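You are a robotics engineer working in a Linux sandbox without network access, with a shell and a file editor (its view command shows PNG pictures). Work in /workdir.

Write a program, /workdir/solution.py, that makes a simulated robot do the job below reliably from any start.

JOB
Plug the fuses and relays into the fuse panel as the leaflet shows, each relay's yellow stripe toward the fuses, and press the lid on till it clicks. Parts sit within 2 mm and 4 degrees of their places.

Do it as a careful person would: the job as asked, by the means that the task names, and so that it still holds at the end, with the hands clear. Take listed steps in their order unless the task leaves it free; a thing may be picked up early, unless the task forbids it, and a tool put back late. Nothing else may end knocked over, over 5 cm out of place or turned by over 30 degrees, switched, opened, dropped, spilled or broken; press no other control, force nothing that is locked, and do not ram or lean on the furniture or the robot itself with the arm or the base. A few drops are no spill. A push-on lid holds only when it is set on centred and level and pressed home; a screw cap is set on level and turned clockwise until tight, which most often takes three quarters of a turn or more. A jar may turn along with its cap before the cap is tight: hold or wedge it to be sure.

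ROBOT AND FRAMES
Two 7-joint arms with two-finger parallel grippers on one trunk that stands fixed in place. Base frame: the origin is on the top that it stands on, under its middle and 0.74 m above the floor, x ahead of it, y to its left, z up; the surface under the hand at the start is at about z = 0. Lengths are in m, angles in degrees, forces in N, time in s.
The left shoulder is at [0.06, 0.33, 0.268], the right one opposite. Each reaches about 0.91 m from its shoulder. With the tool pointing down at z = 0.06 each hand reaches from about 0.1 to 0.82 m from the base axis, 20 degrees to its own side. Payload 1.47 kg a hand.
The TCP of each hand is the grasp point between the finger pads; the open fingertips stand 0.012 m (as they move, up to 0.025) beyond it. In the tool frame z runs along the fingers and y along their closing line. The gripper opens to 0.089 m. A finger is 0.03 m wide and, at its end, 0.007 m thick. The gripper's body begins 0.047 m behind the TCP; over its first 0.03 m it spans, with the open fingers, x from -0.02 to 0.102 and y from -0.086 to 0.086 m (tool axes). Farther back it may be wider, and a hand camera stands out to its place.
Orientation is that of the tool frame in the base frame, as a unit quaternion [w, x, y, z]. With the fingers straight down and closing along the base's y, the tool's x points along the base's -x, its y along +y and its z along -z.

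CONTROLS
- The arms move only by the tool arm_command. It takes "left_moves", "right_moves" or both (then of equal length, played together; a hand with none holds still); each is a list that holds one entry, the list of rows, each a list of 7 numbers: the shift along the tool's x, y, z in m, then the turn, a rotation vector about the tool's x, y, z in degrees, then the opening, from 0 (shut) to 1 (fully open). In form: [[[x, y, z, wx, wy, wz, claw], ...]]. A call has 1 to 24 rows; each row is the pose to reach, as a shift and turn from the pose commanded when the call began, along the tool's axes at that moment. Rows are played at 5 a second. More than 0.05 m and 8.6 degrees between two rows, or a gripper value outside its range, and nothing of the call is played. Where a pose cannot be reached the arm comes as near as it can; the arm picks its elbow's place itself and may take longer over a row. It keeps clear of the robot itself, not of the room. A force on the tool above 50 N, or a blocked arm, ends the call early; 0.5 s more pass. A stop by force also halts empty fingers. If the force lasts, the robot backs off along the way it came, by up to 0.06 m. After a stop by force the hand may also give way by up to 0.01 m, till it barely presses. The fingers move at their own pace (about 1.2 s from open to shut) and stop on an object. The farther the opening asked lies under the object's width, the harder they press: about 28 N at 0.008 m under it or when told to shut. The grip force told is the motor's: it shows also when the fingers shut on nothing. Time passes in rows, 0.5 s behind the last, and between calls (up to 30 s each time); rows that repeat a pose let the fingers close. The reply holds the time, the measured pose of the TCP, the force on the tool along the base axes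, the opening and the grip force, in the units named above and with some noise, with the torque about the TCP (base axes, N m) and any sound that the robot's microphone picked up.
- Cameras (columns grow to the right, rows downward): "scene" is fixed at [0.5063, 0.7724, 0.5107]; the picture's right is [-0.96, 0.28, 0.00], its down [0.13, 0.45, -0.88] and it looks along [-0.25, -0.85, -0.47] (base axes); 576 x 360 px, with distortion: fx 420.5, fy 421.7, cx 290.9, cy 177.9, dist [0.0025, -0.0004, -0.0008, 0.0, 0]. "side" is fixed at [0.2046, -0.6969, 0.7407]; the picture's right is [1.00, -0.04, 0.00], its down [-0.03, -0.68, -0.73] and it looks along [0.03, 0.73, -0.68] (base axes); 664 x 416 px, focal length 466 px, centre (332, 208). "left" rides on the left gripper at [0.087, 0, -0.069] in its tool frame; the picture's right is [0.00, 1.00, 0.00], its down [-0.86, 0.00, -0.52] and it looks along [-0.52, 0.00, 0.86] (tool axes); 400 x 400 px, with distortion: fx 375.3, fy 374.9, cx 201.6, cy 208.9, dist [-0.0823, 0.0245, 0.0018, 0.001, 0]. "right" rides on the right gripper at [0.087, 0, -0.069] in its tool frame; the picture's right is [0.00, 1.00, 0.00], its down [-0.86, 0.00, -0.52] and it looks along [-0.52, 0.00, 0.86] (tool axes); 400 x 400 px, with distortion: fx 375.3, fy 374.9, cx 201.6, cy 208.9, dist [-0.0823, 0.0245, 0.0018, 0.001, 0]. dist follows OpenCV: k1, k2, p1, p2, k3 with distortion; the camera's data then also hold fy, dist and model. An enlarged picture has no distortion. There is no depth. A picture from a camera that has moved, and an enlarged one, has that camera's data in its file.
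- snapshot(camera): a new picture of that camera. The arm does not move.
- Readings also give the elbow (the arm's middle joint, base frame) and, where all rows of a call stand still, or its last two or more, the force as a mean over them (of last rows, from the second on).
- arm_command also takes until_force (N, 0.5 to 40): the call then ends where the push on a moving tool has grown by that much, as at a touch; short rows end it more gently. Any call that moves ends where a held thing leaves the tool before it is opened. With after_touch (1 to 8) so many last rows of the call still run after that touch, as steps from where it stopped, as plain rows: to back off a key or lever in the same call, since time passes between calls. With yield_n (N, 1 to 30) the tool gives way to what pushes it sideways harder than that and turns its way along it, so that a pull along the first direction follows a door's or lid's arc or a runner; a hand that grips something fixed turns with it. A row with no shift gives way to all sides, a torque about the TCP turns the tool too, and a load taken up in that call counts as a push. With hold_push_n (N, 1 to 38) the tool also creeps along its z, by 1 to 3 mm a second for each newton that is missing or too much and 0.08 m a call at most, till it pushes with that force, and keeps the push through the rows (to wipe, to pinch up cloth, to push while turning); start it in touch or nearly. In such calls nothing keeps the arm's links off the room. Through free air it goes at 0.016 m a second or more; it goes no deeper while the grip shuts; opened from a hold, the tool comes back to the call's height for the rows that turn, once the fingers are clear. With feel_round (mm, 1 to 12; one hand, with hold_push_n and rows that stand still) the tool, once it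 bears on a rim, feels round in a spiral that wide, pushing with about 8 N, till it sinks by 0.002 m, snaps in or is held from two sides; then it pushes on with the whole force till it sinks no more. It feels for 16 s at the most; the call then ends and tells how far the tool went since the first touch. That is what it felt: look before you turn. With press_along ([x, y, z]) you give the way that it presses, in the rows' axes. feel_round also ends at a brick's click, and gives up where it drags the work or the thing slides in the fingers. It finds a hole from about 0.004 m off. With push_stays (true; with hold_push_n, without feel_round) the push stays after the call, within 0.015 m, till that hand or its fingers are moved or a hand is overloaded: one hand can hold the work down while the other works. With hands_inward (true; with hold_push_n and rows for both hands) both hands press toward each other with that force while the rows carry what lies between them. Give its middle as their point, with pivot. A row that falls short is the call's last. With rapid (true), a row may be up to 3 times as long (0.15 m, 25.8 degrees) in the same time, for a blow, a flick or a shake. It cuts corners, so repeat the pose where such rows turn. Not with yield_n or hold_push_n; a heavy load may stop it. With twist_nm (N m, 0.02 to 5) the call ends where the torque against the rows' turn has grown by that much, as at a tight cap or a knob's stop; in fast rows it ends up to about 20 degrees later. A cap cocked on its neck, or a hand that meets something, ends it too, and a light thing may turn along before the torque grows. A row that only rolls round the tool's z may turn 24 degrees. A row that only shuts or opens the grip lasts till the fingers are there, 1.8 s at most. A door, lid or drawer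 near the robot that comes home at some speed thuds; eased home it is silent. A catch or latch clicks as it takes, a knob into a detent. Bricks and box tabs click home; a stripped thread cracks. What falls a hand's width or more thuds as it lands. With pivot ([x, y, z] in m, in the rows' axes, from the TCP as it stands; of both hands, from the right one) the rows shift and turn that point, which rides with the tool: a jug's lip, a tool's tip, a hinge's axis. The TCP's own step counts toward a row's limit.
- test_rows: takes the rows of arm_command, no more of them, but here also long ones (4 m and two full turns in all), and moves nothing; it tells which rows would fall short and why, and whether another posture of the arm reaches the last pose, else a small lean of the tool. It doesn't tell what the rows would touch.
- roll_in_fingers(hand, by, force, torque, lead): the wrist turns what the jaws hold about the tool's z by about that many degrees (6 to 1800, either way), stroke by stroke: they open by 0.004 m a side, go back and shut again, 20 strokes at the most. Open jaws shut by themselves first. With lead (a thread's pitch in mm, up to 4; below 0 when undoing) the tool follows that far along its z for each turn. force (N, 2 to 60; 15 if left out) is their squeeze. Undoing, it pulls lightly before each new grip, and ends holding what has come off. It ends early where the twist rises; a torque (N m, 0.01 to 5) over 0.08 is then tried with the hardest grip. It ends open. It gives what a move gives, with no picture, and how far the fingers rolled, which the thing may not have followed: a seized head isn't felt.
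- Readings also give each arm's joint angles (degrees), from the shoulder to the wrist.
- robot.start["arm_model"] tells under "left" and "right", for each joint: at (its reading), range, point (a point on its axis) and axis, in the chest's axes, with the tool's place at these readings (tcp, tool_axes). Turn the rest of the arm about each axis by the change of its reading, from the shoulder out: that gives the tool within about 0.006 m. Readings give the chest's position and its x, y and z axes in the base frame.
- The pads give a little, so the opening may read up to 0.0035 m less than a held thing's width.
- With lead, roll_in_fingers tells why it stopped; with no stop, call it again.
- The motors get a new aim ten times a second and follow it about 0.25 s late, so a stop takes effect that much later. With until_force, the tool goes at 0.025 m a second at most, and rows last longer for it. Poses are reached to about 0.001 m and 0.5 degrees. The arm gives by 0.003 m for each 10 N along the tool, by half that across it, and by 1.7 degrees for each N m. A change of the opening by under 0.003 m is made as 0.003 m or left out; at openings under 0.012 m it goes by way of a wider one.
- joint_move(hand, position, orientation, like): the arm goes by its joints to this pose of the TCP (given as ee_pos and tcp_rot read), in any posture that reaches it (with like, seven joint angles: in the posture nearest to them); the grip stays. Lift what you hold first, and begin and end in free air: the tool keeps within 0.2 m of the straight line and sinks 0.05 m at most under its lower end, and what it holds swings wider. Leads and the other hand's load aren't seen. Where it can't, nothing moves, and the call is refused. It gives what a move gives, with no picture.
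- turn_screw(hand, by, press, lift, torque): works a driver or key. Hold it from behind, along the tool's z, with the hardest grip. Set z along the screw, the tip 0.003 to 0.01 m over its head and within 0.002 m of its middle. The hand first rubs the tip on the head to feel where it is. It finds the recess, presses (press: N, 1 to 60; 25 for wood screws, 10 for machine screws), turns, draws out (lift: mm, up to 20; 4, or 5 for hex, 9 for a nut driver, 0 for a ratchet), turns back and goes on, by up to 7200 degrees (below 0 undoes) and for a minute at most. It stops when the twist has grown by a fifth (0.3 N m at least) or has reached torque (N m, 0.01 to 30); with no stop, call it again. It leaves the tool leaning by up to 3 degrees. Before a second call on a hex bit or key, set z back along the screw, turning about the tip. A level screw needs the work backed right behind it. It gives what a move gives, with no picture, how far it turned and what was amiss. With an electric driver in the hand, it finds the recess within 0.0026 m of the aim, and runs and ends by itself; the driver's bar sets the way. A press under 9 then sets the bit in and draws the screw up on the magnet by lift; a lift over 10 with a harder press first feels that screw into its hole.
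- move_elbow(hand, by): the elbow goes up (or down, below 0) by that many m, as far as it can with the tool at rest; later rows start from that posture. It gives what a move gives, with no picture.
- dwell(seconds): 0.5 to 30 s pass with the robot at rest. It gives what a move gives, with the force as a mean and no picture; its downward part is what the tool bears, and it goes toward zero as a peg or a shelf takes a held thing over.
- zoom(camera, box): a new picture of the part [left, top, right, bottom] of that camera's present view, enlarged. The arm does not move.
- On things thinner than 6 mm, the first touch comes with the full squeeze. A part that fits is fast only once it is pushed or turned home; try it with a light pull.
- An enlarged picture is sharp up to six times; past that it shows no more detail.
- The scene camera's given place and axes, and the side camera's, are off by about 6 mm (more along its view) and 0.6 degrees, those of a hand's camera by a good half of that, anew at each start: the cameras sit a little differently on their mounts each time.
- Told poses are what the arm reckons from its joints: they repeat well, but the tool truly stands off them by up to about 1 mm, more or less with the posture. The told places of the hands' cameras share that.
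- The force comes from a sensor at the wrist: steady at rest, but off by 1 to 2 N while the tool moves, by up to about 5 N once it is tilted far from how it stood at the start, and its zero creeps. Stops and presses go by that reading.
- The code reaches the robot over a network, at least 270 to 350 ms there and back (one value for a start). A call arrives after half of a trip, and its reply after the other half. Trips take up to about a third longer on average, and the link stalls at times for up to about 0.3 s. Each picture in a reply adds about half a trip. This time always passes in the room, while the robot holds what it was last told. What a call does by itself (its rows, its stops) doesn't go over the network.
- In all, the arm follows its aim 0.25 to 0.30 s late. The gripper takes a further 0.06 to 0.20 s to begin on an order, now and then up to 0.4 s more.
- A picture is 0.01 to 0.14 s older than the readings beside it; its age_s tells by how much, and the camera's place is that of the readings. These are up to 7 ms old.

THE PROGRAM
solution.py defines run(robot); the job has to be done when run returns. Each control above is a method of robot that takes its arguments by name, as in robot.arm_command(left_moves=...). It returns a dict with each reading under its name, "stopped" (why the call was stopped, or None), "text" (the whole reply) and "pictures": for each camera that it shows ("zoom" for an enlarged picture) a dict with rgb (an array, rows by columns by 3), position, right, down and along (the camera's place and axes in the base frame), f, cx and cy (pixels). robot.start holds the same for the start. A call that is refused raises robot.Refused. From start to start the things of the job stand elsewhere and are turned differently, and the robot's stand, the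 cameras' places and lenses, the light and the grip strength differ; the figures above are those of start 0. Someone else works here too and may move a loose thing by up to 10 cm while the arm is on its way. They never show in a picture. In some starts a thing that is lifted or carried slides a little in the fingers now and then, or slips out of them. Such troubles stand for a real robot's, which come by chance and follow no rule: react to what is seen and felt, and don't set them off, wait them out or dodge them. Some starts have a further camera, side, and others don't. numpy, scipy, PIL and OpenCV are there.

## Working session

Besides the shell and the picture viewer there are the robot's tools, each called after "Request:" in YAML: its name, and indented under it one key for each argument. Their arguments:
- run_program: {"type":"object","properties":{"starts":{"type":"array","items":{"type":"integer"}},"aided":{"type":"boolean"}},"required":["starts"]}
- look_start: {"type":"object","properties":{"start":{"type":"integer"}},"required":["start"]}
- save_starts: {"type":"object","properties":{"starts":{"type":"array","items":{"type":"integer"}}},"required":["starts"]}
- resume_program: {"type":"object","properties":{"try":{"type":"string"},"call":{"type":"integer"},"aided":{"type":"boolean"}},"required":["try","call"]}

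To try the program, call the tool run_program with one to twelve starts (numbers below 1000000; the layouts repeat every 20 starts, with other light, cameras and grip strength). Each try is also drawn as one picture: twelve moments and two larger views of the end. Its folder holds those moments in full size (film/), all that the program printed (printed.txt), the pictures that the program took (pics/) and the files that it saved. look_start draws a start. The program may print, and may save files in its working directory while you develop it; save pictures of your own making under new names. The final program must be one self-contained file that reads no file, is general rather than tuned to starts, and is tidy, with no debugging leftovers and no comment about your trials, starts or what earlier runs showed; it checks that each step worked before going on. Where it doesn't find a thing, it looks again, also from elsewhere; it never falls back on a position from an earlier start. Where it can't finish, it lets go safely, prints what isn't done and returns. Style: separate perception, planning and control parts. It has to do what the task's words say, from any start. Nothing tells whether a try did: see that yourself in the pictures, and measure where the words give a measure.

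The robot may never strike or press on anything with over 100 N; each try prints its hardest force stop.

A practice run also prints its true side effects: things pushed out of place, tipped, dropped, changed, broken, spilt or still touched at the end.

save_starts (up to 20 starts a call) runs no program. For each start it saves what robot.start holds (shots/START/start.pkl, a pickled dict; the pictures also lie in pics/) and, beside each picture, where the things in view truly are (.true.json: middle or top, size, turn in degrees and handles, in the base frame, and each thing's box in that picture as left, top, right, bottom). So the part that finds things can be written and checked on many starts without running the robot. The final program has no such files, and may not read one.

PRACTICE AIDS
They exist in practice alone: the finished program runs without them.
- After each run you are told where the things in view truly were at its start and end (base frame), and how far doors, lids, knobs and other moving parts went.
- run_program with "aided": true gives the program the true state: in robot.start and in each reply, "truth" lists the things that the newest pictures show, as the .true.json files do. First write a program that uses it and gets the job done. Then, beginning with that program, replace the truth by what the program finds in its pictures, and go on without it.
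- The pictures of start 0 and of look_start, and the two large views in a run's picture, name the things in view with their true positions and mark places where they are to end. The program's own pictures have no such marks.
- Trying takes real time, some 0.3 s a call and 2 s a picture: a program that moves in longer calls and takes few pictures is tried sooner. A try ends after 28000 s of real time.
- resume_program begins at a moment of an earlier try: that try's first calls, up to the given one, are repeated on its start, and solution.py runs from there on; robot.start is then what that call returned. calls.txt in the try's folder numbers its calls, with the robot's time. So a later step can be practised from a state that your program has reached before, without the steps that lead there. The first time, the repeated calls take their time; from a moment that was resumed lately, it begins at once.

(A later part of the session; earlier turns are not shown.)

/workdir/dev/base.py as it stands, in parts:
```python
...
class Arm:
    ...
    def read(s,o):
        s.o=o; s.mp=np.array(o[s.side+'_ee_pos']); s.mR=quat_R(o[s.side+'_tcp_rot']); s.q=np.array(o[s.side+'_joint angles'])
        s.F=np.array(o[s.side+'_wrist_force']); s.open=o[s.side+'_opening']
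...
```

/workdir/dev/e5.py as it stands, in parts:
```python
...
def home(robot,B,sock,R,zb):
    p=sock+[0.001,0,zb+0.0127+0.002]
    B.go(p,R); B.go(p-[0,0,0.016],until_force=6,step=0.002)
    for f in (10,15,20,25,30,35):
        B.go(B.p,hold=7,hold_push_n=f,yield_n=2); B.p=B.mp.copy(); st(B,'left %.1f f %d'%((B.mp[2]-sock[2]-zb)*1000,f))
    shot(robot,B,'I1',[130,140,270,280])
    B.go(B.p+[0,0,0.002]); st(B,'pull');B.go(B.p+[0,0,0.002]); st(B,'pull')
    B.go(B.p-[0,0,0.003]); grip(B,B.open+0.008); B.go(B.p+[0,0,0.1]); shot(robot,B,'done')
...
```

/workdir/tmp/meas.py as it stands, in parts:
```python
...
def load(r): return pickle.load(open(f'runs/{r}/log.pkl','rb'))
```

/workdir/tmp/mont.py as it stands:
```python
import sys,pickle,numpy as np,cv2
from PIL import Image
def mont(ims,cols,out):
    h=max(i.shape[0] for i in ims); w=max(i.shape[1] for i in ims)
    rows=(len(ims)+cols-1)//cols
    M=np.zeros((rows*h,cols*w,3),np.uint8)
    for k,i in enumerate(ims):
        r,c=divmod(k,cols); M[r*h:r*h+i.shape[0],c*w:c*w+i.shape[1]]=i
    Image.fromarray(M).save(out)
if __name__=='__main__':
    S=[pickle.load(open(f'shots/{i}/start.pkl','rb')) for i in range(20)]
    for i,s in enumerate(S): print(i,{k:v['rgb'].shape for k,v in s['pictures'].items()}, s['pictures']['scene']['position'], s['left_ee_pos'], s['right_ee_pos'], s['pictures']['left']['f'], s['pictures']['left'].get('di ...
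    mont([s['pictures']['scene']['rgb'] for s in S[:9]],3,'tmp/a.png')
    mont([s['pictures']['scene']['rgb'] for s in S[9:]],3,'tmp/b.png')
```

View /workdir/tmp/a.png

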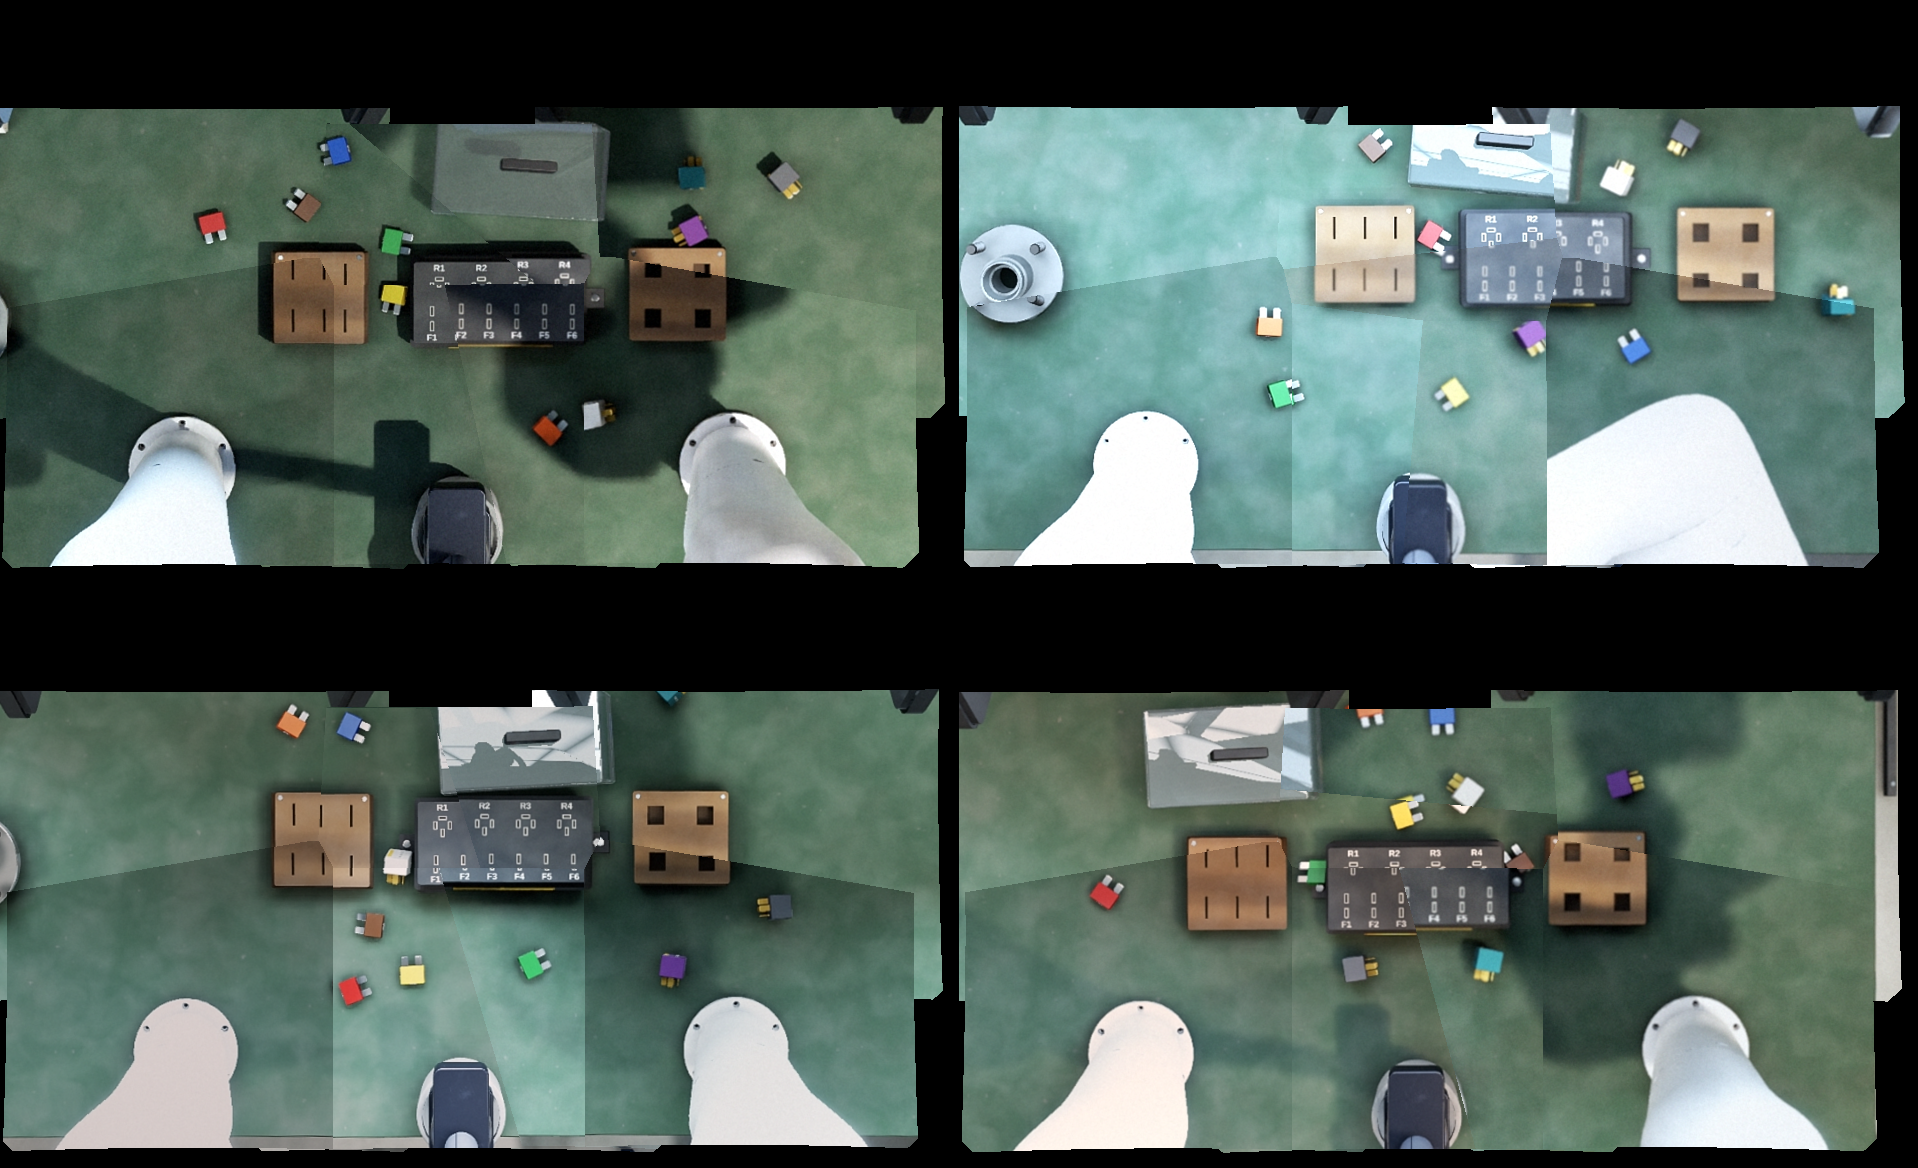

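```bash
mkdir -p /workdir/src; cd /workdir; cat > src/10_geometry.py <<'EOF'
"""Plug the relays and fuses into the fuse panel as the leaflet shows and press the lid on.

The parts lie on their sides. One hand picks a part up by the pin end of its body, the other
takes it over by its head, holds it over its socket and presses it home. All places come from the
hand cameras, which are first calibrated on the slots of the panel.

The file has five parts: geometry, shapes, perception, planning and control; the job is last.
Lengths are in metres, angles in degrees, and a pose is a 4 x 4 matrix.
"""
import itertools
from dataclasses import dataclass, field

import cv2
import numpy as np
from scipy.optimize import least_squares, linear_sum_assignment
from scipy.spatial.transform import Rotation

# --------------------------------------------------------------------------------------------------
# Geometry
# --------------------------------------------------------------------------------------------------

X, Y, Z = np.eye(3)
MM = 0.001
inverse = np.linalg.inv
length = np.linalg.norm


def pose_of(rotation=np.eye(3), origin=(0, 0, 0)):
    pose = np.eye(4)
    pose[:3, :3], pose[:3, 3] = rotation, origin
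    return pose


def shift(vector):
    return pose_of(origin=vector)


def turn(axis, degrees):
    return pose_of(Rotation.from_rotvec(np.radians(degrees) * np.asarray(axis)).as_matrix())


def frame(x_axis, z_axis, origin=(0, 0, 0)):
    return pose_of(np.c_[x_axis, np.cross(z_axis, x_axis), z_axis], origin)


def upright(origin, yaw):
    return shift(origin) @ turn(Z, yaw)


def placed(pose, origin):
    """The same orientation at another origin."""
    return pose_of(pose[:3, :3], origin)


def apply(pose, points):
    return np.asarray(points) @ pose[:3, :3].T + pose[:3, 3]


def step_pose(step):
    """The pose for a shift and a rotation vector (six numbers)."""
    return pose_of(Rotation.from_rotvec(np.radians(step[3:])).as_matrix(), step[:3])


def step_between(start, end):
    """The shift and rotation vector that lead from one pose to another, in the first one's axes."""
    relative = inverse(start) @ end
    return np.r_[relative[:3, 3], np.degrees(Rotation.from_matrix(relative[:3, :3]).as_rotvec())]


def gap_between(one, other):
    """Distance and angle between two poses."""
    step = step_between(one, other)
    return length(step[:3]), length(step[3:])


def yaw_of(pose):
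    return np.degrees(np.arctan2(pose[1, 0], pose[0, 0]))


def angle_between(one, other):
    return np.degrees(np.arccos(np.clip(np.dot(one, other) / length(one) / length(other), -1, 1)))


def grid(*axes):
    """All combinations of the given coordinates, as an array of points."""
    return np.stack(np.meshgrid(*axes, indexing="ij"), -1)


class Box:
    def __init__(self, size, centre=(0, 0, 0), pose=np.eye(4)):
        self.half = np.asarray(size, float) / 2
        self.pose = pose @ shift(centre)

    def moved(self, pose):
        return Box(2 * self.half, pose=pose @ self.pose)

    def local(self, points):
        return (points - self.pose[:3, 3]) @ self.pose[:3, :3]

    def corners(self):
        return apply(self.pose, grid(*[(-h, h) for h in self.half]).reshape(-1, 3))

    def surface(self, spacing):
        """Points spread over all six faces."""
        axes = [np.linspace(-h, h, int(np.ceil(2 * h / spacing)) + 1) for h in self.half]
        points = grid(*axes).reshape(-1, 3)
        return apply(self.pose, points[(abs(points) > self.half - 1e-9).any(1)])

    def distance(self, points):
        """Signed distance of points from the surface."""
        out = abs(self.local(points)) - self.half
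        return length(np.maximum(out, 0), axis=-1) + np.minimum(out.max(-1), 0)

    def hides(self, eye, points):
        """Which points lie in or behind the box as seen from the eye."""
        start = self.local(eye)
        way = self.local(points) - start + 1e-12
        half = self.half - 0.05 * MM
        one, other = (-half - start) / way, (half - start) / way
        enter, leave = np.minimum(one, other).max(-1), np.maximum(one, other).min(-1)
        return (enter < leave) & (enter < 1) & (leave > 0)


class Column:
    """An upright cylinder that stands on the table."""

    def __init__(self, x, y, radius, height):
        self.axis, self.radius, self.height = np.array([x, y]), radius, height

    def distance(self, points):
        out = length(points[..., :2] - self.axis, axis=-1) - self.radius
        up = points[..., 2] - self.height
        return np.hypot(np.maximum(out, 0), np.maximum(up, 0)) + np.minimum(np.maximum(out, up), 0)

    def hides(self, eye, points):
        along = np.linspace(0, 1, 24)[:, None, None]
        return (self.distance(points + along * (eye - points)) < 0).any(0)

EOF
cat > dev/load.py <<'EOF'
import sys,json,glob,pickle,time,os
from PIL import Image
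sys.path.insert(0,'/workdir/tmp')
from mont import mont
for _f in sorted(glob.glob('/workdir/src/[1-8]*.py')): exec(compile(open(_f).read(),_f,'exec'))
np.set_printoptions(precision=3,suppress=True,linewidth=170)
def loadpic(f):
    j=json.load(open(f.replace('.png','.json'))); j['rgb']=np.array(Image.open(f).convert('RGB')); return j
def truth(layout):
    T={}
    for f in glob.glob(f'/workdir/shots/{layout%20}/pics/*.true.json'):
        for t in json.load(open(f))['things']: T[(t['name'],tuple(t['centre']))]=t
    return list(T.values())
EOF
cat > src/30_view.py <<'EOF'
# --------------------------------------------------------------------------------------------------
# Perception: cameras
# --------------------------------------------------------------------------------------------------


class View:
    """One picture with the pose and the lens of its camera."""

    def __init__(self, picture, world=np.eye(4), mount=np.eye(4)):
        axes = np.array([picture["right"], picture["down"], picture["along"]]).T
        self.told = pose_of(Rotation.from_matrix(axes).as_matrix(), picture["position"])
        self.pose = world @ self.told @ mount
        self.rgb = picture["rgb"]
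        self.focal = np.array([picture["f"], picture.get("fy", picture["f"])])
        self.centre = np.array([picture["cx"], picture["cy"]]) - 0.5
        self.distortion = np.array(picture.get("dist", np.zeros(5)), float)
        self.size = np.array(self.rgb.shape[1::-1])
        self.blockers = []

    @property
    def eye(self):
        return self.pose[:3, 3]

    def project(self, points):
        local = (np.asarray(points) - self.eye) @ self.pose[:3, :3]
        flat = np.clip(local[..., :2] / np.maximum(local[..., 2:], MM), -1.5, 1.5)
        if self.distortion.any():
            k1, k2, p1, p2, k3 = self.distortion
            x, y = flat[..., 0], flat[..., 1]
            r = x * x + y * y
            swell = 1 + r * (k1 + r * (k2 + r * k3))
            flat = np.stack([x * swell + 2 * p1 * x * y + p2 * (r + 2 * x * x),
                             y * swell + 2 * p2 * x * y + p1 * (r + 2 * y * y)], -1)
        return flat * self.focal + self.centre

    def rays(self, pixels):
        lens = np.array([[self.focal[0], 0, self.centre[0]], [0, self.focal[1], self.centre[1]],
                         [0, 0, 1]])
        flat = cv2.undistortPoints(np.array(pixels, float).reshape(-1, 1, 2), lens, self.distortion)
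        return np.c_[flat[:, 0], np.ones(len(flat))] @ self.pose[:3, :3].T

    def at_height(self, pixels, height):
        """Where the rays through the pixels meet a level plane."""
        rays = self.rays(pixels)
        return self.eye + rays * ((height - self.eye[2]) / rays[:, 2:])

    def pixels_per_metre(self, point):
        return self.focal[0] / ((point - self.eye) @ self.pose[:3, 2])

    def frames(self, points, border=2):
        pixels = self.project(points)
        return ((pixels > border) & (pixels < self.size - 1 - border)).all(-1)

    def shows(self, points):
        """Which points are in the picture and not behind anything known."""
        shown = self.frames(points)
        for blocker in self.blockers:
            shown &= ~blocker.hides(self.eye, points)
        return shown

    def sample(self, points, image=None):
        """The picture's values at a two-dimensional array of points."""
        return read_pixels(self.rgb if image is None else image, self.project(points))

    def grey(self):
        return cv2.cvtColor(self.rgb, cv2.COLOR_RGB2GRAY).astype(np.float32)


def read_pixels(image, pixels):
    return cv2.remap(image, pixels.astype(np.float32), None, cv2.INTER_LINEAR,
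                     borderMode=cv2.BORDER_REPLICATE)


def blur(image, sigma):
    return cv2.GaussianBlur(image, (0, 0), sigma)


def plane_grid(pose, reach_x, reach_y, pitch):
    """Points on the x-y plane of a pose, with its origin in the very middle."""
    nx, ny = round(reach_x / pitch), round(reach_y / pitch)
    return apply(pose, grid(np.arange(-nx, nx + 1) * pitch, np.arange(-ny, ny + 1) * pitch, [0])[:, :, 0])


def peak_of(scores):
    """The highest score and its offset from the middle of the array, finer than one cell."""
    index = np.array(np.unravel_index(scores.argmax(), scores.shape))
    offset = index - (np.array(scores.shape) - 1) / 2
    for axis, unit in enumerate(np.eye(2, dtype=int)):
        if 0 < index[axis] < scores.shape[axis] - 1:
            before, at, after = (scores[tuple(index + k * unit)] for k in (-1, 0, 1))
            offset[axis] += (before - after) / (2 * (before - 2 * at + after) - 1e-9)
    return scores.max(), offset

EOF
cat > src/20_shapes.py <<'EOF'
# --------------------------------------------------------------------------------------------------
# Shapes
# --------------------------------------------------------------------------------------------------

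# The panel's frame lies in the middle of its top, x from the fuses toward the relays.
PANEL_HEIGHT = 0.037
SOCKETS = {f"R{k + 1}": np.array([0.0238, 0.06975 - 0.0465 * k, 0]) for k in range(4)}
SOCKETS.update({f"F{k + 1}": np.array([-0.0243, 0.0775 - 0.031 * k, 0]) for k in range(6)})
PIN_OFFSET = 0.0083
# The white frames round the slots of a socket: x, y and the size along x and y.
SLOT_FRAMES = {
    "F": [(-PIN_OFFSET, 0, 0.0106, 0.004), (PIN_OFFSET, 0, 0.0106, 0.004)],
    "R": [(-PIN_OFFSET, 0, 0.009, 0.004), (0, -PIN_OFFSET, 0.009, 0.004),
          (0, PIN_OFFSET, 0.009, 0.004), (PIN_OFFSET, 0, 0.004, 0.009)]}
SLOTS = np.array([np.r_[place[:2], 0, 0] + slot
                  for name, place in SOCKETS.items() for slot in SLOT_FRAMES[name[0]]])

EOF
cat > src/32_panel.py <<'EOF'
# --------------------------------------------------------------------------------------------------
# Perception: the panel and the calibration of the hand cameras
# --------------------------------------------------------------------------------------------------


def draw_frames(points, slots, line):
    """How the white frames of the slots look at points of the panel's top."""
    drawing = np.zeros(points.shape[:2], np.float32)
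    for slot in slots:
        off = (abs(points[..., :2] - slot[:2]) - slot[2:] / 2).max(-1)
        drawing += np.exp(-(off / line) ** 2)
    return drawing


def match_panel(view, guess, reach, yaws):
    """The pose near a guess at which the whole pattern of slots fits best, and how well."""
    grey = np.log(view.grey() + 10)
    pattern = draw_frames(plane_grid(np.eye(4), 0.086, 0.040, MM), SLOTS, 1.1 * MM).T
    pattern = np.ascontiguousarray((pattern - blur(pattern, 3)).T)
    pattern = draw_frames(plane_grid(np.eye(4), 0.040, 0.086, MM), SLOTS, 1.1 * MM)
    pattern -= blur(pattern, 3)
    best = (-1, guess)
    for yaw in yaws:
        turned = guess @ turn(Z, yaw)
        top = view.sample(plane_grid(turned, 0.040 + reach, 0.086 + reach, MM), grey)
        lines = np.tanh((top - blur(top, 3)) / 0.15)
        score, offset = peak_of(cv2.matchTemplate(lines, pattern, cv2.TM_CCORR))
        score /= abs(pattern).sum()
        if score > best[0]:
            best = (score, turned @ shift(np.r_[offset * MM, 0]))
    return best


def match_slots(view, panel, reach=2 * MM, pitch=0.2 * MM):
    """The slots that are seen near their expected places: their numbers and pixels."""
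    grey = view.grey()
    numbers, pixels = [], []
    for number, slot in enumerate(SLOTS):
        place = panel @ shift(np.r_[slot[:2], 0])
        half = slot[2:] / 2 + 1.4 * MM
        if not view.shows(Box(np.r_[2 * half, 0], pose=place).corners()).all():
            continue
        pattern = draw_frames(plane_grid(np.eye(4), *half, pitch), [slot * [0, 0, 1, 1]], 0.6 * MM)
        patch = view.sample(plane_grid(place, *(half + reach), pitch), grey)
        score, offset = peak_of(cv2.matchTemplate(patch, pattern, cv2.TM_CCOEFF_NORMED))
        if score > 0.5 and abs(offset * pitch).max() < reach - pitch:
            numbers.append(number)
            pixels.append(view.project(apply(place, np.r_[offset * pitch, 0])))
    return np.array(numbers, int), np.array(pixels)


def fit_mount(sightings, panel):
    """How a hand camera truly sits on its mount, and where its arm reckons the panel to be.

    A sighting is a view with the numbers and pixels of its slots. The misfit is in metres.
    """
    def unpack(x):
        return step_pose(x[:6]), panel @ upright(x[6:9], x[9])

    def misfit(x):
        mount, fitted = unpack(x)
        rows = []
        for view, numbers, pixels in sightings:
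            view.pose = view.told @ mount
            slots = apply(fitted, SLOTS[numbers, :3] * [1, 1, 0])
            rows.append((view.project(slots) - pixels) / view.pixels_per_metre(fitted[:3, 3]))
        return np.concatenate(rows).ravel()

    scale = np.array([MM] * 3 + [0.2] * 3 + [MM] * 3 + [0.2])
    fit = least_squares(misfit, np.zeros(10), x_scale=scale, loss="soft_l1", f_scale=0.3 * MM)
    return (*unpack(fit.x), np.sqrt(np.mean(fit.fun ** 2)))

EOF
sed -i '/pattern = draw_frames(plane_grid(np.eye(4), 0.086, 0.040/d; /ascontiguousarray/d' src/32_panel.py
cat > tmp/t3.py <<'EOF'
exec(open('dev/load.py').read())
for st in range(10):
    fs=sorted(glob.glob(f'runs/004_start{st}/pics/0*_[lr]*.png'))[2:10]
    for f in fs:
        v=View(loadpic(f))
        if abs(v.eye[1])>0.05 or v.eye[0]<0.3: continue
        t=time.time()
        s,T=match_panel(v,upright([0.28,0,PANEL_HEIGHT],0),0.2,np.arange(-44,45,2))
        s2,_=match_panel(v,upright([0.28,0,PANEL_HEIGHT],180),0.2,np.arange(-44,45,4))
        print(st,f[-12:],round(s,3),round(s2,3),T[:3,3],round(yaw_of(T),1),round(time.time()-t,1))
EOF
python3 tmp/t3.py; python3 -c "
import pickle
s=pickle.load(open('shots/3/start.pkl','rb')); print(s['arm_model']['left']); print(s.keys())"
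```

```text
0 012_left.png 0.484 0.216 [ 0.315 -0.047  0.037] 0.0 1.6
0 24_right.png 0.525 0.244 [ 0.315 -0.043  0.037] 0.0 1.6
1 013_left.png 0.396 0.197 [ 0.258 -0.049  0.037] 0.0 1.6
1 24_right.png 0.685 0.319 [ 0.262 -0.049  0.037] 0.0 1.6
2 012_left.png 0.486 0.236 [ 0.312 -0.103  0.037] 0.0 1.6
2 24_right.png 0.632 0.31 [ 0.308 -0.103  0.037] 0.0 1.6
3 013_left.png 0.47 0.21 [ 0.314 -0.152  0.037] 0.0 1.8
4 012_left.png 0.504 0.225 [ 0.309 -0.051  0.037] 0.0 1.7
4 24_right.png 0.62 0.288 [ 0.311 -0.052  0.037] 0.0 1.5
5 013_left.png 0.628 0.257 [0.257 0.003 0.037] 0.0 1.5
5 24_right.png 0.612 0.272 [ 0.262 -0.003  0.037] 0.0 1.5
6 012_left.png 0.59 0.243 [0.316 0.051 0.037] 0.0 1.6
6 24_right.png 0.649 0.313 [0.312 0.054 0.037] 0.0 1.6
7 012_left.png 0.616 0.298 [0.258 0.002 0.037] 0.0 1.6
7 24_right.png 0.712 0.344 [ 0.256 -0.002  0.037] 0.0 1.7
8 012_left.png 0.577 0.235 [ 0.309 -0.047  0.037] 0.0 1.6
8 23_right.png 0.656 0.282 [ 0.305 -0.052  0.037] 0.0 1.6
9 012_left.png 0.274 0.128 [ 0.305 -0.051  0.037] 0.0 1.5
9 24_right.png 0.627 0.303 [ 0.307 -0.046  0.037] 0.0 1.7
{'at': [26.38, 6.11, 12.07, 88.65, -1.32, 85.09, -141.61], 'range': [[-175.0, 175.0], [-116.0, 118.0], [-175.0, 175.0], [-3.0, 181.0], [-175.0, 175.0], [-95.0, 178.0], [-175.0, 175.0]], 'point': [[0.06, 0.33, 0.0], [0.06, 0.33, 0.0], [0.0879, 0.3161, 0.2914], [0.1288, 0.2836, 0.2859], [0.402, 0.0686, 0.3355], [0.402, 0.0686, 0.3355], [0.4619, 0.0211, 0.2389]], 'axis': [[0.0, 0.0, -1.0], [0.4444, 0.8958, 0.0], [-0.0953, 0.0473, -0.9943], [0.6208, 0.7837, -0.0222], [-0.7802, 0.6203, 0.0806], [0.6224, 0.7827, 0.0007], [-0.0044, 0.0026, 1.0]], 'slides': [False, False, False, False, False, False, False], 'tcp': [0.4625, 0.0207, 0.0891], 'tool_axes': [[-1.0, 0.0017, -0.0044], [0.0017, 1.0, -0.0026],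 [0.0044, -0.0026, -1.0]]}
dict_keys(['stopped', 'text', 'time_s', 'left_ee_pos', 'left_tcp_rot', 'left_wrist_force', 'left_torque', 'left_opening', 'left_finger_force', 'left_joint angles', 'left_elbow', 'right_ee_pos', 'right_tcp_rot', 'right_wrist_force', 'right_torque', 'right_opening', 'right_finger_force', 'right_joint angles', 'right_elbow', 'chest position', 'chest axes', 'pictures', 'arm_model'])
```

```bash
cd /workdir; ls src; cat src/32_panel.py | sed -n 14,34p; python3 - <<'EOF'
exec(open('dev/load.py').read())
for l in range(20):
    T=truth(l)
    print(l,len([t for t in T if t['name'] in('maxi fuse','plug-in relay')]),' '.join('%s(%d,%d,%d|%d,%d)'%(t['name'][0],*np.array(t['centre'])*1000,t['yaw'],t['tilt']) for t in T if t['name'] in('maxi fuse','plug-in relay') and (t['tilt']!=90 or t['centre'][2]>0.015 or t['centre'][0]<0.09 or t['centre'][0]>0.48 or min(np.hypot(t['centre'][0]-0.06,abs(t['centre'][1])-0.33),np.hypot(t['centre'][0],t['centre'][1]))<0.13)),[ (t['centre'][:2],t['yaw']) for t in T if t['name']=='fuse leaflet'])
EOF
```

```text
10_geometry.py
20_shapes.py
30_view.py
32_panel.py

def match_panel(view, guess, reach, yaws):
    """The pose near a guess at which the whole pattern of slots fits best, and how well."""
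    grey = np.log(view.grey() + 10)
    pattern = draw_frames(plane_grid(np.eye(4), 0.040, 0.086, MM), SLOTS, 1.1 * MM)
    pattern -= blur(pattern, 3)
    best = (-1, guess)
    for yaw in yaws:
        turned = guess @ turn(Z, yaw)
        top = view.sample(plane_grid(turned, 0.040 + reach, 0.086 + reach, MM), grey)
        lines = np.tanh((top - blur(top, 3)) / 0.15)
        score, offset = peak_of(cv2.matchTemplate(lines, pattern, cv2.TM_CCORR))
        score /= abs(pattern).sum()
        if score > best[0]:
            best = (score, turned @ shift(np.r_[offset * MM, 0]))
    return best


def match_slots(view, panel, reach=2 * MM, pitch=0.2 * MM):
    """The slots that are seen near their expected places: their numbers and pixels."""
    grey = view.grey()
0 10 m(89,62,4|164,90) p(173,-290,14|-91,90) [([0.639, -0.127], -87.0)]
1 10 m(262,75,10|86,86) [([0.6, -0.074], -89.0)]
2 10 m(94,-7,4|58,90) p(156,-288,14|-18,90) [([0.648, -0.081], -88.0)]
3 10 m(333,-18,5|59,92) [([0.633, -0.168], -91.0)]
4 10 p(282,75,15|173,75) p(155,-254,14|173,90) p(497,-247,14|45,90) [([0.646, -0.047], -91.0)]
5 10 m(290,-122,6|0,82) [([0.599, 0.024], -89.0)]
6 10 m(160,247,4|-24,90) [([0.625, -0.023], -89.0)]
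7 10 m(144,263,4|-7,90) [([0.592, -0.04], -92.0)]
8 10 m(491,134,4|-103,90) p(533,-215,14|-147,90) [([0.636, 0.041], -94.0)]
9 10 m(494,189,4|36,90) p(117,-223,14|172,90) p(296,-182,18|-152,105) [([0.641, -0.085], -87.0)]
10 10  [([0.634, 0.027], -86.0)]
11 10  [([0.631, 0.05], -88.0)]
12 10 m(324,-180,8|-27,104) [([0.635, -0.068], -90.0)]
13 10 m(153,281,4|-35,90) [([0.592, -0.07], -87.0)]
14 10 m(98,-7,4|146,90) m(493,16,4|-123,90) p(150,-239,14|73,90) [([0.639, -0.133], -89.0)]
15 10 m(92,0,4|-81,90) m(3,125,4|-87,90) p(78,-120,14|98,90) [([0.543, -0.063], -88.0)]
16 10 m(93,227,4|119,90) [([0.644, -0.05], -90.0)]
17 10  [([0.644, 0.05], -90.0)]
18 10 p(499,-186,14|128,90) [([0.643, 0.002], -88.0)]
19 10 m(496,252,4|-118,90) m(87,103,4|-136,90) [([0.635, 0.12], -91.0)]
```

```bash
cd /workdir; cat > src/50_kinematics.py <<'EOF'
# --------------------------------------------------------------------------------------------------
# Planning: postures
# --------------------------------------------------------------------------------------------------


class Kinematics:
    """An arm's joint chain, used to choose postures with the elbow up and no joint at its end."""

    def __init__(self, start, side):
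        model = start["arm_model"][side]
        chest = pose_of(np.array(start["chest axes"]).T, start["chest position"])
        self.zero = np.array(model["at"])
        self.low, self.high = np.array(model["range"]).T
        self.points = apply(chest, model["point"])
        self.axes = np.array(model["axis"]) @ chest[:3, :3].T
        self.axes /= length(self.axes, axis=1, keepdims=True)
        tool = Rotation.from_matrix(np.array(model["tool_axes"]).T).as_matrix()
        self.tool = chest @ pose_of(tool, model["tcp"])
        self.shoulder = self.points[0]

    def forward(self, joints):
        """The tool's pose, and a point and the direction of each joint's axis."""
        turns = Rotation.from_rotvec(self.axes * np.radians(joints - self.zero)[:, None])
        pose, points, axes = np.eye(4), np.empty((7, 3)), np.empty((7, 3))
        for k, rotation in enumerate(turns.as_matrix()):
            points[k], axes[k] = apply(pose, self.points[k]), pose[:3, :3] @ self.axes[k]
            pose = pose @ pose_of(rotation, self.points[k] - rotation @ self.points[k])
        return pose @ self.tool, points, axes

    def converge(self, target, joints, swivel):
        liked = np.array([0, 0, swivel, 0, 0, 0, 0])
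        weight = np.array([0, 0, 0.3, 0, 0.09, 0, 0])
        for count in range(40):
            tool, points, axes = self.forward(joints)
            twist = Rotation.from_matrix(target[:3, :3] @ tool[:3, :3].T).as_rotvec()
            error = np.r_[target[:3, 3] - tool[:3, 3], 0.3 * twist]
            jacobian = np.vstack([np.cross(axes, tool[:3, 3] - points).T, 0.3 * axes.T])
            undo = jacobian.T @ inverse(jacobian @ jacobian.T + 1e-4 * np.eye(6))
            change = undo @ error
            if count < 32:
                change += (np.eye(7) - undo @ jacobian) @ (weight * np.radians(liked - joints))
            joints = joints + np.degrees(change) / max(1, abs(change).max() / 0.4)
        joints[6] = (joints[6] + 180) % 360 - 180
        return joints if length(error) < MM else None

    def margin(self, joints):
        return np.minimum(joints - self.low, self.high - joints).min()

    def solve(self, target):
        """Joint angles that reach the pose, or None."""
        wrist = apply(target, -0.25 * Z) - self.shoulder
        seed = np.array([-np.degrees(np.arctan2(wrist[1], wrist[0])), 0, 0, 110, 0, 80, -140])
        seed[6] = -180 + seed[0] + yaw_of(target @ turn(Y, 180))
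        best, best_margin = None, 4
        for swivel in (0, 30, -30, 60, -60):
            joints = self.converge(target, seed, swivel)
            if joints is None and best is None:
                return None
            if joints is not None and self.margin(joints) > best_margin:
                best, best_margin = joints, self.margin(joints)
            if best_margin > 12:
                break
        return best

EOF
cat > src/70_arm.py <<'EOF'
# --------------------------------------------------------------------------------------------------
# Control: one arm
# --------------------------------------------------------------------------------------------------


class Trouble(Exception):
    """A step did not work out."""


class Arm:
    """One arm with its gripper and camera. Its poses are in the frame that both arms share."""

    def __init__(self, robot, side):
        self.robot, self.side = robot, side
        self.sign = 1 if side == "left" else -1
        self.kinematics = Kinematics(robot.start, side)
        self.world = np.eye(4)
        self.mount = np.eye(4)
        self.note(robot.start)
        self.claw = 1.0
        self.picture = robot.start["pictures"][side]
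        self.camera = inverse(self.told) @ View(self.picture).told

    def note(self, reply):
        self.told = pose_of(
            Rotation.from_quat(np.roll(reply[f"{self.side}_tcp_rot"], -1)).as_matrix(),
            reply[f"{self.side}_ee_pos"])
        self.force = np.array(reply[f"{self.side}_wrist_force"])
        self.opening = reply[f"{self.side}_opening"]
        self.joints = np.array(reply[f"{self.side}_joint angles"])
        self.stopped = reply["stopped"]
        self.heard = " ".join(line for line in reply["text"].splitlines() if "heard" in line)

    @property
    def tcp(self):
        return self.world @ self.told

    def posture_for(self, target):
        return self.kinematics.solve(inverse(self.world) @ target)

    def rows(self, step, stride=0.04):
        count = int(max(1, np.ceil(length(step[:3]) / stride), np.ceil(length(step[3:]) / 8)))
        return [[*map(float, step * k / count), self.claw] for k in range(1, count + 1)]

    def play(self, rows, **options):
        self.note(self.robot.arm_command(**{f"{self.side}_moves": [rows]}, **options))

    def move(self, target, stride=0.04, **options):
        """Go in a straight line. Tells whether the arm went without being stopped."""
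        rows = self.rows(step_between(self.tcp, target), stride)
        while len(rows) > MAX_ROWS:
            self.play(rows[:MAX_ROWS], **options)
            if self.stopped:
                return False
            left = len(rows) - MAX_ROWS
            rows = self.rows(step_between(self.tcp, target), stride)
            if len(rows) > left + 2:
                return False
        self.play(rows, **options)
        return not self.stopped

    def is_at(self, target, reach, angle):
        distance, turned = gap_between(self.tcp, target)
        return distance < reach and turned < angle

    def settle(self, target):
        """Go in a straight line through free air and take out what error remains."""
        for _ in range(3):
            if not self.move(target) or self.is_at(target, 0.35 * MM, 0.25):
                break
        if not self.is_at(target, 1.5 * MM, 1):
            raise Trouble(f"the {self.side} arm fell short of its aim")

    def swing(self, target):
        """Go by the joints. Tells whether the arm arrived."""
        told, like = inverse(self.world) @ target, self.posture_for(target)
        if like is None:
            return False
        orientation = np.roll(Rotation.from_matrix(told[:3, :3]).as_quat(), 1)
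        try:
            self.note(self.robot.joint_move(hand=self.side, position=told[:3, 3].tolist(),
                                            orientation=orientation.tolist(), like=like.tolist()))
        except self.robot.Refused:
            return False
        return self.is_at(target, 5 * MM, 3)

    def grip(self, width):
        self.claw = float(np.clip(width / FULL_OPENING, 0, 1))
        self.play(self.rows(np.zeros(6)))

    def tool_for_camera(self, camera):
        return camera @ inverse(self.camera @ self.mount)

    def look(self, points=None):
        """A picture from the hand's camera, enlarged to the given points."""
        if points is None:
            picture = self.robot.snapshot(camera=self.side)["pictures"][self.side]
        else:
            whole = View(self.picture)
            whole.pose = self.tcp @ self.camera @ self.mount
            pixels = whole.project(points)
            side = int(np.clip(np.ptp(pixels, axis=0).max(), whole.size[0] / 6, whole.size[0]))
            corner = (pixels.min(0) + pixels.max(0) - side) / 2
            left, top = np.clip(corner, 0, whole.size - side).astype(int).tolist()
            reply = self.robot.zoom(camera=self.side, box=[left, top, left + side, top + side])
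            picture = reply["pictures"]["zoom"]
        return View(picture, self.world, self.mount)

EOF
cat >> src/20_shapes.py <<'EOF'
FULL_OPENING = 0.089
MAX_ROWS = 24
TOOL_DOWN = turn(Y, 180)


def looking_at(target, distance, heading, slant):
    """A camera pose that looks along a heading, slanted from straight down, fingers ahead."""
    camera = upright(target, heading) @ turn(Y, -slant) @ frame(Y, -Z)
    return camera @ shift(-distance * Z)

EOF
cat > dev/collect.py <<'EOF'
import pickle
LOG=[]
def keep(tag,arm,v,**kw):
    LOG.append(dict(tag=tag,side=arm.side,rgb=v.rgb,told=v.told,pose=v.pose.copy(),focal=v.focal,centre=v.centre,distortion=v.distortion,tcp=arm.tcp,opening=arm.opening,**kw)); return v
def park(a):
    if not a.swing(shift([0.28,a.sign*0.45,0.34])@TOOL_DOWN): print('park failed',a.side)
def cam(a,*args):
    ok=a.swing(a.tool_for_camera(looking_at(*args)))
    if not ok: print('no way',a.side,np.round(args[0],2),args[1:])
    return ok
def run(robot):
    arms=[Arm(robot,s) for s in('left','right')]
    T={}
    for t in robot.start['truth']: T[(t['name'],tuple(t['centre']))]=t
    T=list(T.values())
    for a in arms: park(a)
    panel=None; fits=[]
    for a in arms:
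        if panel is None:
            cam(a,[0.3,0,0],0.46,0,0); v=keep('over',a,a.look())
            s,panel=match_panel(v,upright([0.28,0,PANEL_HEIGHT],0),0.2,np.arange(-44,45,2))
        S=[]; c=panel[:3,3]
        for d,h,sl in((0.22,0,0),(0.2,0,31),(0.22,90,31),(0.22,180,31),(0.22,-90,31),(0.38,-90*a.sign,55),(0.25,0,50)):
            if not cam(a,c,d,h,sl): continue
            v=keep('cal',a,a.look(Box([0.085,0.18,0],pose=panel).corners()))
            s,p=match_panel(v,panel,0.025,np.arange(-3,3.1,1)); n,px=match_slots(v,p)
            if len(n)>=8: S.append((v,n,px))
            print(len(n),round(s,2),end=' | ')
        a.mount,p,e=fit_mount(S,panel); fits.append(p)
        print('\n',a.side,np.round(p[:3,3]*1000,1),round(yaw_of(p),2),np.round(step_between(np.eye(4),a.mount)*[1e3,1e3,1e3,1,1,1],2),round(e*1000,2))
        LOG.append(dict(tag='fit',side=a.side,mount=a.mount,panel=p))
        for x,y in((0.44,0.1),(0.44,0.36),(0.18,0.42),(0.18,0.1)):
            cam(a,[x,y*a.sign,0],0.46,0,0); keep('survey',a,a.look())
        for t in T:
            c=np.array(t['centre'])
            if t['name']=='fuse leaflet' and a.side=='right':
                cam(a,[c[0],c[1],0.12],0.5,0,45); keep('leaflet',a,a.look()); keep('leafz',a,a.look(Box([0.1,0.16,0.14],c+[-0.04,-0.11,-0.06]).corners()))
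            if c[1]*a.sign<0 or (c[1]==0 and a.sign<0): continue
            if t['name'] in('maxi fuse','plug-in relay'):
                for dy in(-0.1,0.1):
                    cam(a,[np.clip(c[0],0.17,0.45),np.clip(c[1],-0.38,0.38)+dy,0],0.42,0,0); keep('part',a,a.look(Box([0.08,0.08,0],c).corners()),truth=t)
                if min(np.hypot(c[0]-0.06,abs(c[1])-0.33),np.hypot(c[0],c[1]))>0.2 and c[0]<0.45:
                    if a.swing(upright([c[0],c[1],0.2],t['yaw']+180)@TOOL_DOWN):
                        a.claw=0.042/0.089; a.move(shift(-0.1*Z)@a.tcp); keep('near',a,a.look(Box([0.07,0.07,0],c).corners()),truth=t)
                        a.claw=1.; a.move(shift(0.1*Z)@a.tcp)
                    else: print('near unreachable',c,t['yaw'])
            if t['name']=='fuse panel lid':
                for dy in(-0.1,0.1):
                    cam(a,[c[0]-0.03,c[1]+dy,0],0.42,0,0); keep('lid',a,a.look(Box([0.15,0.24,0],c).corners()),truth=t)
        for dy in(-0.1,0.1):
            c=apply(p,[0,a.sign*0.205,-0.015]); cam(a,[c[0],c[1]+dy,0],0.42,0,0); keep('tray',a,a.look(Box([0.15,0.2,0],c).corners()))
        park(a)
    pickle.dump(LOG,open('log.pkl','wb'))
EOF
python3 - <<'EOF'
exec(open('dev/load.py').read())
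s=pickle.load(open('shots/0/start.pkl','rb'))
class Rb: start=s
a=Arm(Rb,'left')
print(a.camera)
for h,sl in((0,0),(0,31),(90,31),(180,31),(-90,31),(-90,55),(0,50)):
    T=a.tool_for_camera(looking_at([0.31,-0.05,0.037],0.22,h,sl)); t=time.time(); q=a.posture_for(T)
    wrist = apply(T, -0.25 * Z) - a.kinematics.shoulder
    print(h,sl,T[:3,3],T[:3,2],T[:3,0],q,-180-np.degrees(np.arctan2(wrist[1], wrist[0]))+yaw_of(T@turn(Y,180)),round(time.time()-t,3))
EOF
```

```text
[[-0.001 -0.855 -0.518  0.087]
 [ 1.    -0.002  0.001 -0.001]
 [-0.002 -0.518  0.855 -0.07 ]
 [ 0.     0.     0.     1.   ]]
0 0 [ 0.348 -0.049  0.152] [-0.518 -0.002 -0.855] [-0.855 -0.001  0.518] [  41.041   23.276    2.018   99.645   20.243   81.391 -144.287] -137.71651711308076 0.008
0 31 [ 0.283 -0.049  0.155] [-0.004 -0.002 -1.   ] [-1.    -0.001  0.004] [  59.455   -0.279   -0.     129.983    0.31    50.3   -120.711] -120.5555477092922 0.011
90 31 [ 0.309 -0.077  0.155] [ 0.002 -0.004 -1.   ] [ 0.001 -1.     0.004] [ 58.487   6.203   0.    122.165   0.007  51.396 -31.485] -31.492019497668252 0.009
180 31 [ 0.337 -0.051  0.155] [ 0.004  0.002 -1.   ] [1.    0.001 0.004] [ 54.025   5.165  -0.01  123.419  -0.302  51.395  54.234] -305.91760814353745 0.008
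-90 31 [ 0.311 -0.023  0.155] [-0.002  0.004 -1.   ] [-0.001  1.     0.004] [ 54.614  -1.432   0.    131.257  -0.027  50.415 144.663] -215.3405057760411 0.01
-90 55 [0.311 0.023 0.134] [-0.002 -0.403 -0.915] [-0.001  0.915 -0.403] [ 51.26  -13.993  -4.561 154.187  35.569  26.552 106.418] -230.57202129441 0.009
0 50 [ 0.246 -0.049  0.14 ] [ 0.322 -0.002 -0.947] [-0.947 -0.001 -0.322] [ 69.457  -5.062   0.994 140.708 -27.316  41.056 -89.278] -105.52965244174021 0.009
```

```bash
cd /workdir; cat > mk.sh <<'EOF'
#!/bin/bash
# mk.sh [extra files]: build solution.py from the modules
cd /workdir; for f in src/[1-8]*.py "$@"; do cat $f; echo; done | cat -s > /dev/null
python3 - "$@" <<'PY'
import sys,glob
fs=sorted(glob.glob('src/[1-8]*.py'))+sys.argv[1:]
open('solution.py','w').write('\n\n\n'.join(open(f).read().strip('\n') for f in fs)+'\n')
PY
python3 -m py_compile solution.py && wc -l solution.py
EOF
chmod +x mk.sh; ./mk.sh dev/collect.py
```

```text
559 solution.py
```

Request:
run_program:
  starts: [23,20]
  aided: true

```text
start 23: the program ran to its end; ended at 319 s after 128 calls; force stops 0; side effects: none; picture: runs/010_start23/film.png
truly, at the start (base frame, m): maxi fuse middle [0.146, -0.037, 0.004], turned 126.0 degrees; maxi fuse middle [0.146, 0.161, 0.004], turned -72.0 degrees; maxi fuse middle [0.231, 0.179, 0.004], turned -4.0 degrees; maxi fuse middle [0.333, -0.017, 0.005], turned 59.0 degrees; maxi fuse middle [0.205, -0.255, 0.004], turned -148.0 degrees; maxi fuse middle [0.445, 0.053, 0.004], turned 131.0 degrees; plug-in relay middle [0.408, -0.239, 0.014], turned -25.0 degrees; plug-in relay middle [0.452, -0.315, 0.014], turned 151.0 degrees; plug-in relay middle [0.215, -0.132, 0.014], turned -147.0 degrees;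 plug-in relay middle [0.261, -0.497, 0.014], turned 0.0 degrees; fuse panel lid middle [0.44, -0.092, 0.031], turned -95.0 degrees; fuse leaflet middle [0.633, -0.168, 0.133], turned -91.0 degrees
truly, at the end (base frame, m): maxi fuse middle [0.146, -0.037, 0.004], turned 126.0 degrees; maxi fuse middle [0.146, 0.161, 0.004], turned -72.0 degrees; maxi fuse middle [0.231, 0.179, 0.004], turned -4.0 degrees; maxi fuse middle [0.333, -0.017, 0.005], turned 59.0 degrees; maxi fuse middle [0.205, -0.255, 0.004], turned -148.0 degrees; maxi fuse middle [0.445, 0.053, 0.004], turned 131.0 degrees; plug-in relay middle [0.408, -0.239, 0.014], turned -25.0 degrees; plug-in relay middle [0.452, -0.315, 0.014], turned 151.0 degrees; plug-in relay middle [0.215, -0.132, 0.014], turned -147.0 degrees; plug-in relay middle [0.261, -0.497, 0.014], turned 0.0 degrees; fuse panel lid middle [0.468, -0.105, 0.031], turned -95.0 degrees
28 0.4 | 28 0.52 | 28 0.44 | 28 0.47 | 28 0.5 | 25 0.2 | 28 0.43 | 
 left [ 311.2 -150.3   37.2] -0.02 [-0.55 -1.36 -2.24  0.41 -0.14  0.3 ] 0.11
no way left [ 0.44 -0.05  0.  ] (0.42, 0, 0)
28 0.52 | 28 0.56 | 28 0.53 | 28 0.57 | 28 0.42 | 25 0.32 | 28 0.55 | 
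 right [ 310.1 -150.9   36.5] 0.07 [-4.54 -1.6  -0.64  0.26  0.43 -0.14] 0.15

start 20: the program ran to its end; ended at 292 s after 119 calls; force stops 0; side effects: none; picture: runs/010_start20/film.png
truly, at the start (base frame, m): maxi fuse middle [0.472, 0.114, 0.004], turned -44.0 degrees; maxi fuse middle [0.456, 0.228, 0.004], turned -180.0 degrees; maxi fuse middle [0.362, 0.309, 0.004], turned -51.0 degrees; maxi fuse middle [0.089, 0.062, 0.004], turned 164.0 degrees; maxi fuse middle [0.196, 0.205, 0.004], turned 136.0 degrees; maxi fuse middle [0.4, 0.105, 0.004], turned 137.0 degrees; plug-in relay middle [0.173, -0.29, 0.014], turned -91.0 degrees; plug-in relay middle [0.457, -0.324, 0.014], turned -85.0 degrees; plug-in relay middle [0.225, 0.014, 0.014], turned 19.0 degrees; plug-in relay middle [0.212, -0.131, 0.014], turned 17.0 degrees; fuse panel lid middle [0.428, -0.055, 0.031], turned -92.0 degrees; fuse leaflet middle [0.639, -0.127, 0.133], turned -87.0 degrees
truly, at the end (base frame, m): maxi fuse middle [0.472, 0.114, 0.004], turned -44.0 degrees; maxi fuse middle [0.456, 0.228, 0.004], turned -180.0 degrees; maxi fuse middle [0.362, 0.309, 0.004], turned -51.0 degrees; maxi fuse middle [0.089, 0.062, 0.004], turned 164.0 degrees; maxi fuse middle [0.196, 0.205, 0.004], turned 136.0 degrees; maxi fuse middle [0.4, 0.105, 0.004], turned 137.0 degrees; plug-in relay middle [0.173, -0.29, 0.014], turned -91.0 degrees; plug-in relay middle [0.457, -0.324, 0.014], turned -85.0 degrees; plug-in relay middle [0.225, 0.014, 0.014], turned 19.0 degrees; plug-in relay middle [0.212, -0.131, 0.014], turned 17.0 degrees; fuse panel lid middle [0.428, -0.055, 0.031], turned -92.0 degrees; trailer hub middle [0.29, 0.585, 0.03],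 turned -90.0 degrees
8 0.08 | 5 0.09 | 8 0.09 | 6 0.08 | 8 0.09 | 27 0.23 | 11 0.15 | 
 left [310.7 -50.8  37.4] -0.24 [  2.02   1.26 -11.67   0.27  -0.31   0.51] 0.09
28 0.7 | 28 0.67 | 28 0.67 | 28 0.71 | 28 0.51 | 28 0.49 | no way right [ 0.31 -0.05  0.04] (0.25, 0, 50)

 right [309.1 -51.3  36.8] -0.14 [ 3.82  1.05  0.63  0.4  -0.12  0.33] 0.14
```

```bash
ls /workdir/runs
```

```text
002_start1
003_start0
004_start0
004_start1
004_start2
004_start3
004_start4
004_start5
004_start6
004_start7
004_start8
004_start9
005_start0
006_start0
007_start0
008_start0
009_start0
010_start20
010_start23
```

```bash
cd /workdir; ls -l --time-style=full-iso runs/010_start20 runs/010_start23 | cut -c30-; head -30 runs/010_start20/calls.txt | cut -c1-200; grep -n -i "refus" runs/010_start2*/calls.txt | cut -c1-300; cat >> dev/load.py <<'EOF'
def asview(l,mount=None):
    v=View.__new__(View); v.rgb=l['rgb']; v.told=l['told']; v.pose=l['pose'].copy(); v.focal=l['focal']; v.centre=l['centre']; v.distortion=l['distortion']; v.size=np.array(v.rgb.shape[1::-1]); v.blockers=[]
    return v
def log(run): return pickle.load(open(f'/workdir/runs/{run}/log.pkl','rb'))
def show(L,cols=6,size=300,out='/workdir/tmp/a.png'):
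    ims=[]
    for l in L:
        im,tag=(l['rgb'],l['tag']+' '+l['side']) if isinstance(l,dict) else l
        f=size/max(im.shape[:2]); im=cv2.resize(im,None,fx=f,fy=f,interpolation=cv2.INTER_AREA); cv2.putText(im,tag,(3,12),0,0.45,(255,0,255),1); ims.append(im)
    mont(ims,cols,out)
EOF
python3 - <<'EOF'
exec(open('dev/load.py').read())
L=log('010_start20')
show([l for l in L if l['tag'] in('over','cal','leaflet','leafz','lid')],6,310)
EOF
```

```text
2310 1970-01-01 00:00:00.000000000 +0000 calls.txt
4096 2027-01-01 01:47:30.520845424 +0000 film
1409 1970-01-01 00:00:00.000000000 +0000 film.png
2199 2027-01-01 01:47:19.344844953 +0000 log.pkl
4096 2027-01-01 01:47:14.124796803 +0000 pics
 330 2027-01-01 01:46:06.804841893 +0000 printed.txt
4338 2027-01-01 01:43:46.931711087 +0000 solution.py



2502 1970-01-01 00:00:00.000000000 +0000 calls.txt
4096 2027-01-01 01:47:50.508846267 +0000 film
1808 1970-01-01 00:00:00.000000000 +0000 film.png
4442 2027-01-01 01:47:40.276845836 +0000 log.pkl
4096 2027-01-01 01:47:35.312031387 +0000 pics
 340 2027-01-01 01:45:42.916840886 +0000 printed.txt
4338 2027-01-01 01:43:46.931010226 +0000 solution.py
1 6.6 s joint_move
2 13.3 s joint_move
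3 20.1 s joint_move
4 20.4 s snapshot
5 23.1 s joint_move
6 23.5 s zoom
7 25.5 s joint_move
8 25.9 s zoom
9 29.0 s joint_move
10 29.3 s zoom
11 32.3 s joint_move
12 32.6 s zoom
13 35.7 s joint_move
14 36.1 s zoom
15 38.2 s joint_move
16 38.6 s zoom
17 43.6 s joint_move
18 44.0 s zoom
19 46.9 s joint_move
20 47.2 s snapshot
21 54.7 s joint_move
22 55.1 s snapshot
23 57.7 s joint_move
24 58.0 s snapshot
25 65.1 s joint_move
26 65.4 s snapshot
27 68.1 s joint_move
28 68.5 s zoom
29 70.6 s joint_move
30 71.1 s zoom
```

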